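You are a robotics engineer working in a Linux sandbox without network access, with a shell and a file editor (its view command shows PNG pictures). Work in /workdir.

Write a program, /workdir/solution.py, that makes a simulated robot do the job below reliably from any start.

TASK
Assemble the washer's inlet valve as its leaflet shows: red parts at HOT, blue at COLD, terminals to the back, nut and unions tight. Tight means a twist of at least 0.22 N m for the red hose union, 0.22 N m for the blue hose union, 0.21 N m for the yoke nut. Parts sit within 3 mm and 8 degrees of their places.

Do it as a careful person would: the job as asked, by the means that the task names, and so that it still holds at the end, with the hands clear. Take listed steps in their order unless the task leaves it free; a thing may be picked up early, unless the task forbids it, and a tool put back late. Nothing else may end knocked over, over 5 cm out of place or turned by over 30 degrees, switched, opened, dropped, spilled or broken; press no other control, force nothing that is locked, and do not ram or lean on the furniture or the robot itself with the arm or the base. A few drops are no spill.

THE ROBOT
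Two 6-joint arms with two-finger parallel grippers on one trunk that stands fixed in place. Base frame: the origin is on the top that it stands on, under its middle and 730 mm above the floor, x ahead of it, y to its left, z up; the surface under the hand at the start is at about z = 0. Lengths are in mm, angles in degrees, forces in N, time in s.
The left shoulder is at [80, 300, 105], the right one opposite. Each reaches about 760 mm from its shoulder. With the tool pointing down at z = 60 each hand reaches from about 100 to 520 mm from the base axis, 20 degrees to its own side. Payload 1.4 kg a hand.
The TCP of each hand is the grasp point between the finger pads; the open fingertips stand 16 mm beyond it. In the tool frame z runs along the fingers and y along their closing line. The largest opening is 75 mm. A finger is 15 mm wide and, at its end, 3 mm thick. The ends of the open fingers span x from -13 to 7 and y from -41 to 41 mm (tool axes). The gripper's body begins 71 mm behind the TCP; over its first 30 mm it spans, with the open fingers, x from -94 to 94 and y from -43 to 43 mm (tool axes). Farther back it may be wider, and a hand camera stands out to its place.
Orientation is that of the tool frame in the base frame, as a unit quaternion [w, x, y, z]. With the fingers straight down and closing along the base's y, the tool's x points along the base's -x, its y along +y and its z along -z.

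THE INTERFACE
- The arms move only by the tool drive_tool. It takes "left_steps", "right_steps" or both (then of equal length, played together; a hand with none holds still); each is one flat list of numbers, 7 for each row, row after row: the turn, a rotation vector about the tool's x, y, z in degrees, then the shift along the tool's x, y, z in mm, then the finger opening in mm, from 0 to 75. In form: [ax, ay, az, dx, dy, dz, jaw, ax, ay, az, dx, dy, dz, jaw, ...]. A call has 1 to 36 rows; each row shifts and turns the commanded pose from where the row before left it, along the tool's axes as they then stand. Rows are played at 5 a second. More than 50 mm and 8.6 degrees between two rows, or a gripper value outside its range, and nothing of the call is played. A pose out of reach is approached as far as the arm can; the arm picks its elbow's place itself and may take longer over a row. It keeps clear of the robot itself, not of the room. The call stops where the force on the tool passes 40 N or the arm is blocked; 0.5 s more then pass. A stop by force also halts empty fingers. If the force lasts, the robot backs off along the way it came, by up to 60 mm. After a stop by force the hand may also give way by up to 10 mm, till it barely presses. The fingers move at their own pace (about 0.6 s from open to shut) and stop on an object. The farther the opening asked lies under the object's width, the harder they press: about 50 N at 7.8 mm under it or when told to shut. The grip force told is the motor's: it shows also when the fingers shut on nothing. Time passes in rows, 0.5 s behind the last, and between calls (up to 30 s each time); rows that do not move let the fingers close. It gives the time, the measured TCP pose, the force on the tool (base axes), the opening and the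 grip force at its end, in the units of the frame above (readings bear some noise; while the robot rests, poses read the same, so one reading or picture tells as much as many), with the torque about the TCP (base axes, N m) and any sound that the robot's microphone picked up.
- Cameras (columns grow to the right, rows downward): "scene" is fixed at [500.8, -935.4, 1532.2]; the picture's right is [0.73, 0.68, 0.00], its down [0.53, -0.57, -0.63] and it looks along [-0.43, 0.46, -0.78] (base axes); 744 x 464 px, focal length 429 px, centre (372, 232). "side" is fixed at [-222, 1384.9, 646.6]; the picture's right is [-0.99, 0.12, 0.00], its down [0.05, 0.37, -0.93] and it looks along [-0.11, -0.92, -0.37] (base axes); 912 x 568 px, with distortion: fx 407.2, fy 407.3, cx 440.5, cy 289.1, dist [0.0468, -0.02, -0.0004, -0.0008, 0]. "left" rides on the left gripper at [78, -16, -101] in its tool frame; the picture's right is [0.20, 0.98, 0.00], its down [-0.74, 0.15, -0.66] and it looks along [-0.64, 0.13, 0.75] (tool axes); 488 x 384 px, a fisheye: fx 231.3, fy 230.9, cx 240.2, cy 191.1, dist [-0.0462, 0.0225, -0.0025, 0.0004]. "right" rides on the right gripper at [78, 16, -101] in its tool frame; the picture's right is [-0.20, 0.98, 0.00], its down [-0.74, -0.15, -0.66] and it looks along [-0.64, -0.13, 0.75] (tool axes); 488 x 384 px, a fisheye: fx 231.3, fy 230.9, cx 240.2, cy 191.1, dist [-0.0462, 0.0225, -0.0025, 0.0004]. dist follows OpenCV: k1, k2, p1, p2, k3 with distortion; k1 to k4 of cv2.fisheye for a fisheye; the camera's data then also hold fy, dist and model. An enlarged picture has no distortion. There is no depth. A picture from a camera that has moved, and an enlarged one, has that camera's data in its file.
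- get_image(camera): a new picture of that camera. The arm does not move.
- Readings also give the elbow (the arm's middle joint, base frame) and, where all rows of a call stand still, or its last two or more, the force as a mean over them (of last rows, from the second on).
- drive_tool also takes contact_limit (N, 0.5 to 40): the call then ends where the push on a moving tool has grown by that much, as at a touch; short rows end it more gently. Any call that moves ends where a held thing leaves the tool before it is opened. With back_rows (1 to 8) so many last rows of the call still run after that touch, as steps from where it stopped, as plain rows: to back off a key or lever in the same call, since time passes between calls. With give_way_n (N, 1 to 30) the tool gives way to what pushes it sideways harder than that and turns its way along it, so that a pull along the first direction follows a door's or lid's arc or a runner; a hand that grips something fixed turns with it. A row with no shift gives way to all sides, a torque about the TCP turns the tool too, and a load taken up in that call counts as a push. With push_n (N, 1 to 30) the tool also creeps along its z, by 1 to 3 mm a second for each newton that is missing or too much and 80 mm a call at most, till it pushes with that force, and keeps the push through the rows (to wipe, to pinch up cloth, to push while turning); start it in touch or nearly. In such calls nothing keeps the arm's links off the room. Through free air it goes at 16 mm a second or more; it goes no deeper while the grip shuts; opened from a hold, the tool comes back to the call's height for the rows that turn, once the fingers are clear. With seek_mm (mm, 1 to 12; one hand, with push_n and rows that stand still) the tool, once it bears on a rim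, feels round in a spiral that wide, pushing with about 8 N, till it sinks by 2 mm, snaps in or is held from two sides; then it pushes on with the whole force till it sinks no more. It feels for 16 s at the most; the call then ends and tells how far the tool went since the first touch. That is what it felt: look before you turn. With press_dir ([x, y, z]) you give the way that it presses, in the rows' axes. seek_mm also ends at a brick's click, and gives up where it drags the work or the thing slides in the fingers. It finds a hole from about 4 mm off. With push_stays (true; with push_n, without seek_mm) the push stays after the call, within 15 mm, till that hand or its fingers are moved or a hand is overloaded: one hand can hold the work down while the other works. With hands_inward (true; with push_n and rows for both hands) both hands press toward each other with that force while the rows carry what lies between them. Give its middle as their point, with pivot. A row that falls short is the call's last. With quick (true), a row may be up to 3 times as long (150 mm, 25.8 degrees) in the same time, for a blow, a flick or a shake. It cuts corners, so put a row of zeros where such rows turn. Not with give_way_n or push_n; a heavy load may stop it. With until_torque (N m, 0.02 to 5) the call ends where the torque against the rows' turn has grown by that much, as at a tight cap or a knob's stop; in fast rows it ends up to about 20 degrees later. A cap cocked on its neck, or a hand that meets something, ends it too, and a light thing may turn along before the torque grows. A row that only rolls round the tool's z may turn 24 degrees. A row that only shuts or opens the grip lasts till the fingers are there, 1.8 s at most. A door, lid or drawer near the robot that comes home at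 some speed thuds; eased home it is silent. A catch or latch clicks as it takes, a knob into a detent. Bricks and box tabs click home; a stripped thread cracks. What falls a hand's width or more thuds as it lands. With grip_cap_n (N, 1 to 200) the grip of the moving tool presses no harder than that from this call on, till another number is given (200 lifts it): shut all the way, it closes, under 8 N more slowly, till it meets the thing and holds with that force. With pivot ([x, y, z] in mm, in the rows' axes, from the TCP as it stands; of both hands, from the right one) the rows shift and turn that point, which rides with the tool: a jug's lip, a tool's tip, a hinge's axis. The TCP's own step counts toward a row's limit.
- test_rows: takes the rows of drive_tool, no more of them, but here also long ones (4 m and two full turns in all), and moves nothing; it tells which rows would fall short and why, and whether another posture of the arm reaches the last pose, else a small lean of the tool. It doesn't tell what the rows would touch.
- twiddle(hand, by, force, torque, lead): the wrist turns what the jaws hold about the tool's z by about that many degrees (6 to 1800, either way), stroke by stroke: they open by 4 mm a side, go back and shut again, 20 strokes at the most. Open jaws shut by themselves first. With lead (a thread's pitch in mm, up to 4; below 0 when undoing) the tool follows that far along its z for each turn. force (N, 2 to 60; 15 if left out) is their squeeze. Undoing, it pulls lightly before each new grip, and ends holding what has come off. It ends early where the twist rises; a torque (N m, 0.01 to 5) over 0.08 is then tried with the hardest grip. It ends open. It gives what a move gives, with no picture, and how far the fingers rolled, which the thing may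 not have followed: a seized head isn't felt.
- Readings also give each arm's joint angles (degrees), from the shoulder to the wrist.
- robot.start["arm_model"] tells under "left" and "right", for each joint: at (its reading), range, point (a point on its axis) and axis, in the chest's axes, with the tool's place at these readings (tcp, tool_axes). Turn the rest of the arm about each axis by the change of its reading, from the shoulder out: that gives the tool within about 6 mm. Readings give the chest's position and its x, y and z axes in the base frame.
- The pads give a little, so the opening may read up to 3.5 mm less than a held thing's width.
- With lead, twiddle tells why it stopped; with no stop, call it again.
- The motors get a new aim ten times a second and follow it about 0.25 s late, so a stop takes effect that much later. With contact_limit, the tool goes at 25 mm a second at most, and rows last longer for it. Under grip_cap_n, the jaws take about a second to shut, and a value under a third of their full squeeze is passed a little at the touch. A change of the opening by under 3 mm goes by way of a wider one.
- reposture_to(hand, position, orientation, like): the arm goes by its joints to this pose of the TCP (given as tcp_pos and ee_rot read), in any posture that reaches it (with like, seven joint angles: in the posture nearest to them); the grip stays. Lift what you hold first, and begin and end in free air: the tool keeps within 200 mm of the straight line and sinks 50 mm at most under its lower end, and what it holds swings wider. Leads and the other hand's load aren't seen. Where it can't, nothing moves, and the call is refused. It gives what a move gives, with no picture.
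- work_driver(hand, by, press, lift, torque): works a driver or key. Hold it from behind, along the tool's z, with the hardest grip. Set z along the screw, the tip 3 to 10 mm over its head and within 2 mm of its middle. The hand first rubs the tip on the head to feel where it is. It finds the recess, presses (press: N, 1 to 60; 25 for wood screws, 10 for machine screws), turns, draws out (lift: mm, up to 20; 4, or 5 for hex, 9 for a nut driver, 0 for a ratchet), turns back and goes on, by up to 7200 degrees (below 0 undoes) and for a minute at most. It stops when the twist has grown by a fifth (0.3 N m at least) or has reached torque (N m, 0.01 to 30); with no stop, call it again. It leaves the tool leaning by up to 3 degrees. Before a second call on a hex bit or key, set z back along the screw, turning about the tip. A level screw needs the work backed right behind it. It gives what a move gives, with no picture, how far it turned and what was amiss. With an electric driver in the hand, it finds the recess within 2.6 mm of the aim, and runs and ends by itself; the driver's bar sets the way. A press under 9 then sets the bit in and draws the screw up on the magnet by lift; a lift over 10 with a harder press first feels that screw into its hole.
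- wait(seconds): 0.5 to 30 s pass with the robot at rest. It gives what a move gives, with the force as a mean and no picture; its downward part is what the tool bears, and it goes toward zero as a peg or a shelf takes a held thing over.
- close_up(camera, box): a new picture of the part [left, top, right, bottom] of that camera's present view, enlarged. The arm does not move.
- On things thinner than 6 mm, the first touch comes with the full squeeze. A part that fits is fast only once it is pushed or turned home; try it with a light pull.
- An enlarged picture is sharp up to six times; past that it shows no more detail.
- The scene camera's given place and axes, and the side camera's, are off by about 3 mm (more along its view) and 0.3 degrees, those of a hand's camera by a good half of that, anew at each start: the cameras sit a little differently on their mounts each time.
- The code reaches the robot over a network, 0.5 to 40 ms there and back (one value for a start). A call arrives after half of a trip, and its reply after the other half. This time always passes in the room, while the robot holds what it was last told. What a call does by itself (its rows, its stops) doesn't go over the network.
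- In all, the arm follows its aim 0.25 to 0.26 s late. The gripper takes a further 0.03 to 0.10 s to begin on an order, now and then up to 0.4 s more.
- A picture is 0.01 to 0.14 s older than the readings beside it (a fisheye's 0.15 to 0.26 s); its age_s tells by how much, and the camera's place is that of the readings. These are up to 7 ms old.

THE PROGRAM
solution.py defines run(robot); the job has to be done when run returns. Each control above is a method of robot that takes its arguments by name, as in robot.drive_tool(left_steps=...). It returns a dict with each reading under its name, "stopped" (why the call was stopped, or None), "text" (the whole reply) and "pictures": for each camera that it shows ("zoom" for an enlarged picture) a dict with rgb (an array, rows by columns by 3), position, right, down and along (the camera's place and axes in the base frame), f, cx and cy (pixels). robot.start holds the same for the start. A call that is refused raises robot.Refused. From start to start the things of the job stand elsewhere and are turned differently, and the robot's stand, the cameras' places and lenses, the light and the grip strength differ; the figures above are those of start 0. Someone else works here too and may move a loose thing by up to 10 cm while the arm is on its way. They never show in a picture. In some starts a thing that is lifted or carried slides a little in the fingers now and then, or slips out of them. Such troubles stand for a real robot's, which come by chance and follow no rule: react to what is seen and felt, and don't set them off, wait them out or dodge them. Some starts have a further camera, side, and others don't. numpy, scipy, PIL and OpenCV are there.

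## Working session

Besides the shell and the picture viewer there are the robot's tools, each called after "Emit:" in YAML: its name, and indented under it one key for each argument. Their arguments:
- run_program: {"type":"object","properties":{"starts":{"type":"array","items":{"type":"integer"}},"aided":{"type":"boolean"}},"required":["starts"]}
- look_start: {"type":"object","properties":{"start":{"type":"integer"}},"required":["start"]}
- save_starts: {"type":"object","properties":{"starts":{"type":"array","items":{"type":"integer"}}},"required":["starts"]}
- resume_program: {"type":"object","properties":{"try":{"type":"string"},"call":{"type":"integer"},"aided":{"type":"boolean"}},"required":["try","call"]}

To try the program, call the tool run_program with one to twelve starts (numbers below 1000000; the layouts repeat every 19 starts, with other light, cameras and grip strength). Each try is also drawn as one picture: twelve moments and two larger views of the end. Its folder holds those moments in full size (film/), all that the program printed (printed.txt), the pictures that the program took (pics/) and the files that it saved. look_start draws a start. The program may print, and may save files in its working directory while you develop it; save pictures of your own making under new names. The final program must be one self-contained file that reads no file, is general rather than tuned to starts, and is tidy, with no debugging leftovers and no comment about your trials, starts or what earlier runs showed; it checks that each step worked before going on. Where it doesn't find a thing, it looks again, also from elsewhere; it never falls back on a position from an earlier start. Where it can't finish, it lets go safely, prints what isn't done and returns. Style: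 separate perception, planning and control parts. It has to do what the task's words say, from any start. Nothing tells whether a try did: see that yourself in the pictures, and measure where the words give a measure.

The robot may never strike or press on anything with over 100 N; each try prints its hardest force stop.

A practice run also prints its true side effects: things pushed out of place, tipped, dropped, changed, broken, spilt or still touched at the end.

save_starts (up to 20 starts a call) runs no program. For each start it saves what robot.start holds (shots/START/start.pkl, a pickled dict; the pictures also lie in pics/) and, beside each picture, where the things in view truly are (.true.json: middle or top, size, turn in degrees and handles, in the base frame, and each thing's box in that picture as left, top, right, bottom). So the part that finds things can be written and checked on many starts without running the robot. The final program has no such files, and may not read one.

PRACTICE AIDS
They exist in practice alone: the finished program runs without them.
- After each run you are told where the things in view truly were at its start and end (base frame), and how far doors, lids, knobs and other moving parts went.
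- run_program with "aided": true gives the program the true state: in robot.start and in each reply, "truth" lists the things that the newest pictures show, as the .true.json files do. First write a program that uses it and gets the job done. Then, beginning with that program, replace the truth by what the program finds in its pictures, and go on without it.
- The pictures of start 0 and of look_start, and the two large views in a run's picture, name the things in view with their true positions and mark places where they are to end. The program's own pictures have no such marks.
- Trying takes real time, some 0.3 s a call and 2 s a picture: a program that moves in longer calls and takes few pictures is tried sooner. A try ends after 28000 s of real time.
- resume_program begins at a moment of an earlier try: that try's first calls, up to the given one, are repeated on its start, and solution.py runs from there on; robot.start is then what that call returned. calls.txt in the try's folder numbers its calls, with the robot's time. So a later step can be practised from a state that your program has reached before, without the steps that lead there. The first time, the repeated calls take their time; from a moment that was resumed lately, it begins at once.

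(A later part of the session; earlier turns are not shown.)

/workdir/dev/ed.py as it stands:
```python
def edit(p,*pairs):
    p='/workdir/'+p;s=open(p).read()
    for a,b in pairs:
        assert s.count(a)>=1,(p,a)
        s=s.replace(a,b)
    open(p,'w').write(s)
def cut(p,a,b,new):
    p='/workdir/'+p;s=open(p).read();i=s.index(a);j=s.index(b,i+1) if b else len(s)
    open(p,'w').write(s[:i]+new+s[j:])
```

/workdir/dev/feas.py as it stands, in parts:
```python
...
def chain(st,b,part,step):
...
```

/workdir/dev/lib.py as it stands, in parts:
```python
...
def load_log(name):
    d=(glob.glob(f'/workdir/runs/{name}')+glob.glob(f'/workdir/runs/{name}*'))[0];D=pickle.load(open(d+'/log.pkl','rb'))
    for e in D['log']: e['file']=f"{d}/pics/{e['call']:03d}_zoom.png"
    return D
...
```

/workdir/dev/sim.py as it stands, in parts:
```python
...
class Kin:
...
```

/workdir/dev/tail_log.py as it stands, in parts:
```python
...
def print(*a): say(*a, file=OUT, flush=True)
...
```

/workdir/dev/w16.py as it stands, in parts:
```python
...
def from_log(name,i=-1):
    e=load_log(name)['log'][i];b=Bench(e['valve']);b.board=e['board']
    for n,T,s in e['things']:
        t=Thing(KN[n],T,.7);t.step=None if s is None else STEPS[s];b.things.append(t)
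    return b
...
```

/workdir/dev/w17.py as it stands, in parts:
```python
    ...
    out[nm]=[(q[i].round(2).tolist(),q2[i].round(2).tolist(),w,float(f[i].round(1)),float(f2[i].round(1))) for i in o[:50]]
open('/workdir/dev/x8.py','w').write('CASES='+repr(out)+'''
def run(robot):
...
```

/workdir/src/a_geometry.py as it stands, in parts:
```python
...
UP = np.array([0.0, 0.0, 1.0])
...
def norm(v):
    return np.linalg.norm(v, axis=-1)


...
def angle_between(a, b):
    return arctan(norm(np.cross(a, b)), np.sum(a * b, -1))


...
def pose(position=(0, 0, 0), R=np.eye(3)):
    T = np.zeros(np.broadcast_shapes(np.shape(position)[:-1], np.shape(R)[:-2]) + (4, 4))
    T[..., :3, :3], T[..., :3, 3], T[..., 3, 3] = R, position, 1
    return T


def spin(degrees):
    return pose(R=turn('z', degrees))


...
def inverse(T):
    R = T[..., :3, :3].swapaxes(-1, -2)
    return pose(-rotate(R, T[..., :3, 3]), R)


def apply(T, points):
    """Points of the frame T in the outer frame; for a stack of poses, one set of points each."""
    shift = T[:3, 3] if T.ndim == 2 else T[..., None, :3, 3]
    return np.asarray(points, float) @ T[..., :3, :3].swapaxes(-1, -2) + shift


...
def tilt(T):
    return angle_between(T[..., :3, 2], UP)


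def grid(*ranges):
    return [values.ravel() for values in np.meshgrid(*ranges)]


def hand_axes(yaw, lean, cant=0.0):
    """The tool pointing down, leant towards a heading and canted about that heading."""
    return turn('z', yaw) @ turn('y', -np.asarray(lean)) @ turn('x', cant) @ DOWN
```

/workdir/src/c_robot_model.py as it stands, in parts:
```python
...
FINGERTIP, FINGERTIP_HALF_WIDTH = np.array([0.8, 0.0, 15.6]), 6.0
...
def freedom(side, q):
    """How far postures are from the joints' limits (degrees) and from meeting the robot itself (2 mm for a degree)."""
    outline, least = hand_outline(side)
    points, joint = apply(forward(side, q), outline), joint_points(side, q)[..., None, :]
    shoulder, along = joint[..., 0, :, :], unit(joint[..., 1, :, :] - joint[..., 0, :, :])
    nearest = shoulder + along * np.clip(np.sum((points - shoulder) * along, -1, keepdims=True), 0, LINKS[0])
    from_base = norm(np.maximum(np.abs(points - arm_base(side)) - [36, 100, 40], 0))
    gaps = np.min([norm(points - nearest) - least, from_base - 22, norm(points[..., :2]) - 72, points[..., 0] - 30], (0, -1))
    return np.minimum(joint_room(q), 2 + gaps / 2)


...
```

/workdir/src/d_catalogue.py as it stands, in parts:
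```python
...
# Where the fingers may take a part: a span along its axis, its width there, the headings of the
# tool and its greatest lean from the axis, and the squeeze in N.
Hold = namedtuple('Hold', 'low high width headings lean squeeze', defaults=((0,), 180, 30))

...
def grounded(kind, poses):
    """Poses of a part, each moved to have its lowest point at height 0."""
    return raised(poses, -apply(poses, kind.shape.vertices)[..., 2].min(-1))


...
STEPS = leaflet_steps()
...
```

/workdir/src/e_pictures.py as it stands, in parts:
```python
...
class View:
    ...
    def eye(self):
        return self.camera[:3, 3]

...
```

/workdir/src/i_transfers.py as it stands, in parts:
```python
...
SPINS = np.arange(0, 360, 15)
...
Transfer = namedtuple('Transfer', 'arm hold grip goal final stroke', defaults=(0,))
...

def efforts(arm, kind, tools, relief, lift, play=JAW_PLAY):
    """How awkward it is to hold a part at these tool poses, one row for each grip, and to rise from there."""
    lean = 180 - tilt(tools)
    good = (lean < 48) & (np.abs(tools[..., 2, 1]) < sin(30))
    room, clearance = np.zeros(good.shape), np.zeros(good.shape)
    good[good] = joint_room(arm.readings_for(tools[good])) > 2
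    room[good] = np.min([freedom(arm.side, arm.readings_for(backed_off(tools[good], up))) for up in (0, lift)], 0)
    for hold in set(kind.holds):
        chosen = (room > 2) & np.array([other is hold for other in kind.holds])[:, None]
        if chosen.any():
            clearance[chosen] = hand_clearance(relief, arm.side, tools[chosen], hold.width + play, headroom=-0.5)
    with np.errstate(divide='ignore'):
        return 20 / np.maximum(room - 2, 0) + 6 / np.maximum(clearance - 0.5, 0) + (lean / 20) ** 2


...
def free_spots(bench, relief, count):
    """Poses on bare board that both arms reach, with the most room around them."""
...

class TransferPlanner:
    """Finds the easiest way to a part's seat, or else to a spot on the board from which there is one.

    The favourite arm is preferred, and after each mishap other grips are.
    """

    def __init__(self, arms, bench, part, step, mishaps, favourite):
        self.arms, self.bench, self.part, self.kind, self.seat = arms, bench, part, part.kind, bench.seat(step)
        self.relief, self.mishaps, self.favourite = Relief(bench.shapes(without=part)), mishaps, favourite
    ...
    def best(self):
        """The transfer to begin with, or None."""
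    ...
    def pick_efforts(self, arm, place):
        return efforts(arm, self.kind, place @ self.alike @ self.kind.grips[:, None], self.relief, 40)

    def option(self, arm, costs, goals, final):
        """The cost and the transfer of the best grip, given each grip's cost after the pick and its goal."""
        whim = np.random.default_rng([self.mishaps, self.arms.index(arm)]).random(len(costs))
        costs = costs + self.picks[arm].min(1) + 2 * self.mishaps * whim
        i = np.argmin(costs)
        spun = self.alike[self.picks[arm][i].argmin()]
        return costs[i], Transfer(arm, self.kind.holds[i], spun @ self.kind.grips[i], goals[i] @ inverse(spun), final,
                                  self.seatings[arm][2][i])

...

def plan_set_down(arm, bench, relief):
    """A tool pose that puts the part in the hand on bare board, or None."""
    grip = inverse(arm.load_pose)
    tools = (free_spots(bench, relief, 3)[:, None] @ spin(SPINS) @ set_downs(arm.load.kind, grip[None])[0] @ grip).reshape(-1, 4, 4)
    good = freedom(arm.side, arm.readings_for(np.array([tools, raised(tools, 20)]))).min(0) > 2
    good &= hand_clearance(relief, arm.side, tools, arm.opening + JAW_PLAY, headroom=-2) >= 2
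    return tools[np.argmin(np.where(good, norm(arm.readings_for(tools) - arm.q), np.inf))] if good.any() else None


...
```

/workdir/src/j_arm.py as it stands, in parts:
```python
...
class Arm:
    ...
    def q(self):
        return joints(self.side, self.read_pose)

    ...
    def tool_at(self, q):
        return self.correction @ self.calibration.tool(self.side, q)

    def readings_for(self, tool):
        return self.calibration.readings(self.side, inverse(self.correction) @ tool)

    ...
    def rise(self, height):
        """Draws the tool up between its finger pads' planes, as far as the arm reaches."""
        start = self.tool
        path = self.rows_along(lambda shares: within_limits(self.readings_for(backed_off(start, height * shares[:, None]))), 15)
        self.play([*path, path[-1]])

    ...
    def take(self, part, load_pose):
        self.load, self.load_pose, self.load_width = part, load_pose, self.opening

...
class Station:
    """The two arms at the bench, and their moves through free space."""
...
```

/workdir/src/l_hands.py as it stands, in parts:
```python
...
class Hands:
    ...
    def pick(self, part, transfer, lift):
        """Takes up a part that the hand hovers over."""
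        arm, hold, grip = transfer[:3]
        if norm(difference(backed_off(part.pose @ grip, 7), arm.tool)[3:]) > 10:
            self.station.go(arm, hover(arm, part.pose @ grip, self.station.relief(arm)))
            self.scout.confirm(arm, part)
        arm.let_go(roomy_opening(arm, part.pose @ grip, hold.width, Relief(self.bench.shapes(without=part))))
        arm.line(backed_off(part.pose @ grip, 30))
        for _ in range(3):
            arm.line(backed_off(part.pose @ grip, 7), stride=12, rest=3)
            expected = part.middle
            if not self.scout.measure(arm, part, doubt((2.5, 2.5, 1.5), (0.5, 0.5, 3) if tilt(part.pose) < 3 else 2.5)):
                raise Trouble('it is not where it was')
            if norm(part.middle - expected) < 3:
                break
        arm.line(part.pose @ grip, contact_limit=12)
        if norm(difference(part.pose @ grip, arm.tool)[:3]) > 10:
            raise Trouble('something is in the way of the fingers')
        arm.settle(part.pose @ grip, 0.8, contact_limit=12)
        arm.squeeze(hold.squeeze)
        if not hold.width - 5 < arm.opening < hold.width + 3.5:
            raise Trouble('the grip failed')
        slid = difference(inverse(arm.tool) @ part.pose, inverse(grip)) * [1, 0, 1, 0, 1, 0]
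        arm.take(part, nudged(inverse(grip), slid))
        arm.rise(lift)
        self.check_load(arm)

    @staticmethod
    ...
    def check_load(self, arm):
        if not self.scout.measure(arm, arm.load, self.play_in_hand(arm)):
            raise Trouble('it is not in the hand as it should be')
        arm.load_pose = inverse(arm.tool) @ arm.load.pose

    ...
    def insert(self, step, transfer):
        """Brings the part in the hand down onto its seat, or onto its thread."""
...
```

Emit:
run_program:
  starts: [7]

```text
start 7: the program ran to its end; ended at 4 s after 148 calls; force stops 0; side effects: none; picture: runs/029_start7/film.png
truly, at the start (base frame, mm): diaphragm middle [492.0, 388.0, 20.0], turned 32.0 degrees; plunger middle [335.0, 374.0, 26.0], turned 54.0 degrees; plunger guide middle [169.0, 201.0, 13.0], turned -103.0 degrees; red coil middle [511.0, -341.0, 29.0], turned -62.0 degrees; strainer middle [561.0, 256.0, 16.0], turned 17.0 degrees; hose washer middle [289.0, 210.0, 22.0], turned -90.0 degrees; diaphragm middle [386.0, -134.0, 20.0], turned 7.0 degrees; plunger middle [257.0, -195.0, 26.0], turned -179.0 degrees; plunger guide middle [435.0, -370.0, 35.0], turned 57.0 degrees; blue coil middle [297.0, -62.0, 29.0], turned -9.0 degrees; strainer middle [241.0, -129.0, 28.0], turned -145.0 degrees; hose washer middle [289.0, -170.0, 22.0], turned -90.0 degrees; coil yoke middle [279.0, 95.0, 22.0], turned -90.0 degrees; red hose union middle [339.0, -273.0, 35.0], turned -12.0 degrees; blue hose union middle [134.0, 347.0, 15.0], turned -48.0 degrees; yoke nut middle [193.0, -73.0, 9.0], turned -111.0 degrees
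truly, at the end (base frame, mm): diaphragm middle [492.0, 388.0, 20.0], turned 32.0 degrees; plunger middle [335.0, 374.0, 26.0], turned 54.0 degrees; plunger guide middle [169.0, 201.0, 13.0], turned -103.0 degrees; red coil middle [511.0, -341.0, 29.0], turned -62.0 degrees; strainer middle [561.0, 256.0, 16.0], turned 17.0 degrees; hose washer middle [289.0, 210.0, 22.0], turned -90.0 degrees; diaphragm middle [386.0, -134.0, 20.0], turned 7.0 degrees; plunger middle [257.0, -195.0, 26.0], turned -179.0 degrees; plunger guide middle [435.0, -370.0, 35.0], turned 57.0 degrees; blue coil middle [297.0, -62.0, 29.0], turned -9.0 degrees; strainer middle [241.0, -129.0, 28.0], turned -145.0 degrees; hose washer middle [289.0, -170.0, 22.0], turned -90.0 degrees; coil yoke middle [279.0, 95.0, 22.0], turned -90.0 degrees; red hose union middle [339.0, -273.0, 35.0], turned -12.0 degrees; blue hose union middle [134.0, 347.0, 15.0], turned -48.0 degrees; yoke nut middle [193.0, -73.0, 9.0], turned -111.0 degrees
, 'row 8 (row', 'row 8 (row']
   [ 22.  -3. 137.  70. -15. -50.] -0.6 2.9 ['ok', 'row 8 (row', 'row 8 (row', 'row 8 (row']
   [ 18.  -6. 139.  70. -17. -53.] -2.6 2.1 ['ok', 'row 8 (row', 'row 8 (row', 'row 8 (row']
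   [ 14.  -9. 140.  69. -20. -56.] -4.5 1.2 ['ok', 'row 8 (row', 'row 8 (row', 'row 8 (row']
   [  9. -11. 142.  69. -23. -60.] -6.4 -0.2 ['ok', 'row 8 (row', 'row 8 (row', 'row 8 (row']
   [  4. -14. 143.  69. -25. -64.] -8.0 -1.8 ['ok', 'row 8 (row', 'row 8 (row', 'row 8 (row']
strainer
   [  3.  13. 128.  67.  -7.   2.] 4.9 3.6 ['ok', 'ok', 'ok', 'ok']
plunger guide
   [-36.   2. 131.  62.   6. -19.] 14.7 15.4 ['ok', 'ok', 'ok', 'ok']
   [-46.   4. 129.  65.  -6. -35.] 18.4 13.7 ['ok', 'ok', 'ok', 'ok']
   [-35.   8. 128.  65.   8. -17.] 15.9 13.5 ['ok', 'ok', 'ok', 'ok']
   [-37.  -3. 134.  60.   5. -21.] 13.4 14.9 ['ok', 'ok', 'ok', 'ok']
   [-49.  -1. 132.  62.  -8. -36.] 14.4 12.7 ['ok', 'ok', 'ok', 'ok']
   [-39.  -8. 137.  57.   3. -22.] 11.9 14.3 ['ok', 'ok', 'ok', 'ok']
   [-44.   8. 127.  67.  -4. -33.] 18.6 11.7 ['ok', 'ok', 'ok', 'ok']
   [-34.  13. 125.  68.   9. -16.] 17.0 11.0 ['ok', 'ok', 'ok', 'ok']
   [-40. -13. 140.  55.   1. -24.] 10.7 13.1 ['ok', 'ok', 'ok', 'ok']
   [-42.  12. 124.  69.  -2. -31.] 18.2 9.6 ['ok', 'ok', 'ok', 'ok']
   [-43. -19. 143.  53.  -1. -26.] 8.7 8.3 ['ok', 'ok', 'ok', 'ok']
   [-51.  -5. 134.  60. -10. -38.] 9.9 8.2 ['ok', 'ok', 'ok', 'ok']
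   [-45. -24. 145.  51.  -3. -28.] 3.5 3.1 ['ok', 'ok', 'ok', 'ok']
   [-54.  -9. 137.  59. -13. -40.] 4.6 2.9 ['ok', 'ok', 'ok', 'ok']
   [-27.   6. 131.  63.  18.  -3.] 5.1 2.5 ['ok', 'ok', 'ok', 'ok']
   [-57. -13. 139.  57. -16. -43.] -0.3 -2.0 ['ok', 'ok', 'ok', 'ok']
   [-61. -17. 142.  56. -20. -45.] -4.7 -6.3 ['ok', 'ok', 'ok', 'ok']
   [-65. -20. 144.  55. -23. -48.] -8.6 -10.2 ['ok', 'ok', 'ok', 'ok']
   [-69. -23. 146.  54. -27. -51.] -11.9 -13.5 ['ok', 'ok', 'ok', 'ok']
   [-74. -26. 149.  53. -32. -55.] -14.6 -16.3 ['ok', 'ok', 'ok', 'ok']
{'stopped': None, 'text': "left hand would fall short: row 8 (row 8: the arm would meet the robot's body; short by 8.0 mm and 0.0 degrees; no clear posture reaches the last pose from here; it does with the tool turned by [-5.0, 14.0, -4.0] degrees about the base axes)", 'left hand would fall short': "row 8 (row 8: the arm would meet the robot's body; short by 8.0 mm and 0.0 degrees; no clear posture reaches the last pose from here; it does with the tool turned by [-5.0, 14.0, -4.0] degrees about the base axes)"}
```

```bash
cd /workdir && export OMP_NUM_THREADS=1 OPENBLAS_NUM_THREADS=1; cat > /tmp/e3.py <<'E'
import sys;sys.path.insert(0,'/workdir/dev')
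from ed import *
cut('src/i_transfers.py','    def option(','def plan_set_down(','''    def whims(self, arm, count):
        return 2 * self.mishaps * np.random.default_rng([self.mishaps, self.arms.index(arm)]).random(count)

    def option(self, arm, costs, goals, final):
        """The cost and the transfer of the best grip, given each grip's cost after the pick and its goal."""
        costs = costs + self.picks[arm].min(1) + self.whims(arm, len(costs))
        i = np.argmin(costs)
        spun = self.alike[self.picks[arm][i].argmin()]
        return costs[i], Transfer(arm, self.kind.holds[i], spun @ self.kind.grips[i], goals[i] @ inverse(spun), final,
                                  self.seatings[arm][2][i])

    def seating(self):
        return [self.option(arm, costs, self.seat @ spin(spins), True) for arm, (costs, spins, _) in self.seatings.items()]

    def standing_up(self):
        kind = self.kind
        for spot in free_spots(self.bench, self.relief, 2):
            stands = spot @ spin(SPINS)
            onward = np.min([efforts(arm, kind.holds, stands @ kind.grips[:, None], self.relief, 40) + costs[:, None]
                             for arm, (costs, _, _) in self.seatings.items()], (0, 1))
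            onward = np.tile(onward.reshape(len(self.alike), -1).min(0), len(self.alike))
            for arm in self.arms:
                costs = efforts(arm, kind.holds, stands @ (self.set_down @ kind.grips)[:, None], self.relief, 20) + onward
                yield self.option(arm, costs.min(1) + self.toppling, stands[costs.argmin(1)] @ self.set_down, False)

    def moving_over(self):
        """Laying the part down as it lies now, at a spot and in a heading where it is easier to take."""
        part, (grips, holds) = self.part, pinches(self.part)
        places = free_spots(self.bench, self.relief, 1) @ spin(SPINS[::2]) @ grounded(part.kind, pose(R=part.pose[:3, :3]))
        onward = np.array([min((self.pick_efforts(arm, place).min(1) + np.minimum(self.toppling + 12, costs)).min()
                               for arm, (costs, _, _) in self.seatings.items()) for place in places])
        skew = np.minimum(((90 - angle_between(grips[:, :3, 1], UP)) / 12) ** 2, 15)
        for arm in self.arms:
            picks = efforts(arm, holds, part.pose @ grips[:, None], self.relief, 30)[:, 0] + skew + self.whims(arm, len(skew))
            costs = picks[:, None] + efforts(arm, holds, places @ grips[:, None], self.relief, 20) + onward + 10
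            i, j = np.unravel_index(costs.argmin(), costs.shape)
            yield costs[i, j], Transfer(arm, holds[i], grips[i], places[j], False)


''')
edit('src/i_transfers.py',("def efforts(arm, kind, tools","def efforts(arm, holds, tools"),("in set(kind.holds)","in set(holds)"),("[other is hold for other in kind.holds]","[other == hold for other in holds]"),
("efforts(arm, kind, tools","efforts(arm, kind.holds, tools"),("efforts(arm, self.kind, place","efforts(arm, self.kind.holds, place"),
("class TransferPlanner:",'''def pinches(part):
    """Grips from any side on a part as it lies, good enough to carry it, and their holds."""
    hold, axes = part.kind.holds[-1], hand_axes(*grid(SPINS, range(-45, 46, 15)))
    tips = pose(apply(part.pose, [0, 0, (hold.low + hold.high) / 2]), axes) @ pose([0, 0, 3.5])
    grips, holds = [], []
    for tool in inverse(part.pose) @ tips @ pose(-FINGERTIP):
        x, y, _ = apply(inverse(tool), part.kind.cloud).T
        y = y[(-22 < x) & (x < 9)]
        grips.append(tool @ pose([0, (y.min() + y.max()) / 2, 0]))
        holds.append(hold._replace(width=2 * np.ceil(np.ptp(y) / 2), exact=False))
    return np.array(grips), holds


class TransferPlanner:'''))
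edit('src/d_catalogue.py',("""# tool and its greatest lean from the axis, and the squeeze in N.
Hold = namedtuple('Hold', 'low high width headings lean squeeze', defaults=((0,), 180, 30))""","""# tool and its greatest lean from the axis, the squeeze in N, and whether the part keeps its pose in it.
Hold = namedtuple('Hold', 'low high width headings lean squeeze exact', defaults=((0,), 180, 30, True))"""))
edit('src/l_hands.py',("if not hold.width - 5 < arm.opening < hold.width + 3.5:","if not (hold.width - 5 if hold.exact else 6) < arm.opening < hold.width + 3.5:"),
("""        arm.rise(lift)
        self.check_load(arm)""","""        arm.rise(lift)
        if hold.exact:
            self.check_load(arm)"""))
edit('src/c_robot_model.py',("2 + gaps / 2","4 + gaps / 2"))
E
python3 /tmp/e3.py; cd dev; cat > w18.py <<'E'
from w16 import *
for name,s,nm in (('027_start7',7,'blue hose union'),('027_start15',15,'strainer'),('027_start7',7,'plunger guide'),('027_start15',15,'plunger guide')):
    b=from_log(name,100);st=Station(Kin(s));st.bench=b;L=load_log(name)['log']
    p=[p for p in b.things if tilt(p.pose)>8 and p.kind.name==nm][0];step=[x for x in STEPS if x.kind is p.kind][0]
    for corr in (0,1):
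        arm=st.arms[0];e=min((e for e in L if e['side']==1),key=lambda e:norm(e['tool'][:3,3]-p.middle));arm.correction=np.eye(4)
        if corr: arm.correction=e['tool']@inverse(arm.tool_at(e['q']))
        t=time.time();tr=TransferPlanner(st.arms,b,p,step,0,None).best();t=time.time()-t
        if tr: q=tr.arm.readings_for(p.pose@tr.grip);print(nm,corr,tr.arm.name,tr.hold,q.round(),freedom(tr.arm.side,q).round(1),round(90-angle_between(tr.grip[:3,1],UP)),chain(st,b,p,step),round(t,1))
        else: print(nm,corr,None)
E
python3 w18.py; python3 feas.py 60 7 11 | grep "\['"
```

```text
blue hose union 0 None
blue hose union 1 None
strainer 0 left Hold(low=20, high=30, width=np.float64(34.0), headings=(0,), lean=180, squeeze=30, exact=False) [ 37.  -8. 141.  61.   6. -22.] 7.6 -62 l15>15t95 r0>0t95 r46>35t15 l15>15F 1.0
strainer 1 left Hold(low=20, high=30, width=np.float64(26.0), headings=(0,), lean=180, squeeze=30, exact=False) [ 23.  13. 128.  67.   4.  -7.] 6.5 -32 l30>30t95 l45>35t15 l15>15F 1.0
plunger guide 0 left Hold(low=18, high=36, width=np.float64(34.0), headings=(0,), lean=180, squeeze=30, exact=False) [-34.  -2. 135.  61.   5. -18.] 10.0 -3 l15>15t97 r47>35t15 l15>15F 1.0
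plunger guide 1 left Hold(low=18, high=36, width=np.float64(34.0), headings=(0,), lean=180, squeeze=30, exact=False) [-40. -18. 142.  54.   1. -35.] 15.0 12 l0>0t97 l47>35t15 l20>20F 1.0
plunger guide 0 left Hold(low=18, high=36, width=np.float64(26.0), headings=(0,), lean=180, squeeze=30, exact=False) [  0.  40.  76.  34.  -7. -13.] 47.6 -5 l30>30t98 r39>35t25 l15>15F 1.0
plunger guide 1 left Hold(low=18, high=36, width=np.float64(26.0), headings=(0,), lean=180, squeeze=30, exact=False) [ -1.  43.  71.  35.  -8. -15.] 43.2 -5 l30>30t98 r39>35t25 l20>20F 1.0
7 plunger guide at HOT [169. 201.  14.] 98 ['r43>35t20 l20>20F', 'r33>35t30 l20>20F', 'l28>35t35 l20>20F', 'l36>35t30 l20>20F', 'l15>15t98 r43>35t20 l20>20F', 'l41>35t25 l20>20F']
7 hose union at COLD [134. 347.  14.] 113 ['NONE', 'NONE', 'NONE', 'NONE', 'NONE', 'NONE']
11 diaphragm at HOT [566. 356.  11.] 123 ['l30>30t123 r43>35t45 l15>15F', 'l15>15t123 r43>35t45 l15>15F', 'l15>15t123 r43>35t45 l15>15F', 'l30>30t123 r43>35t45 l15>15F', 'l30>30t123 l43>35t45 l15>15F', 'l30>30t123 l43>35t45 l15>15F']
```

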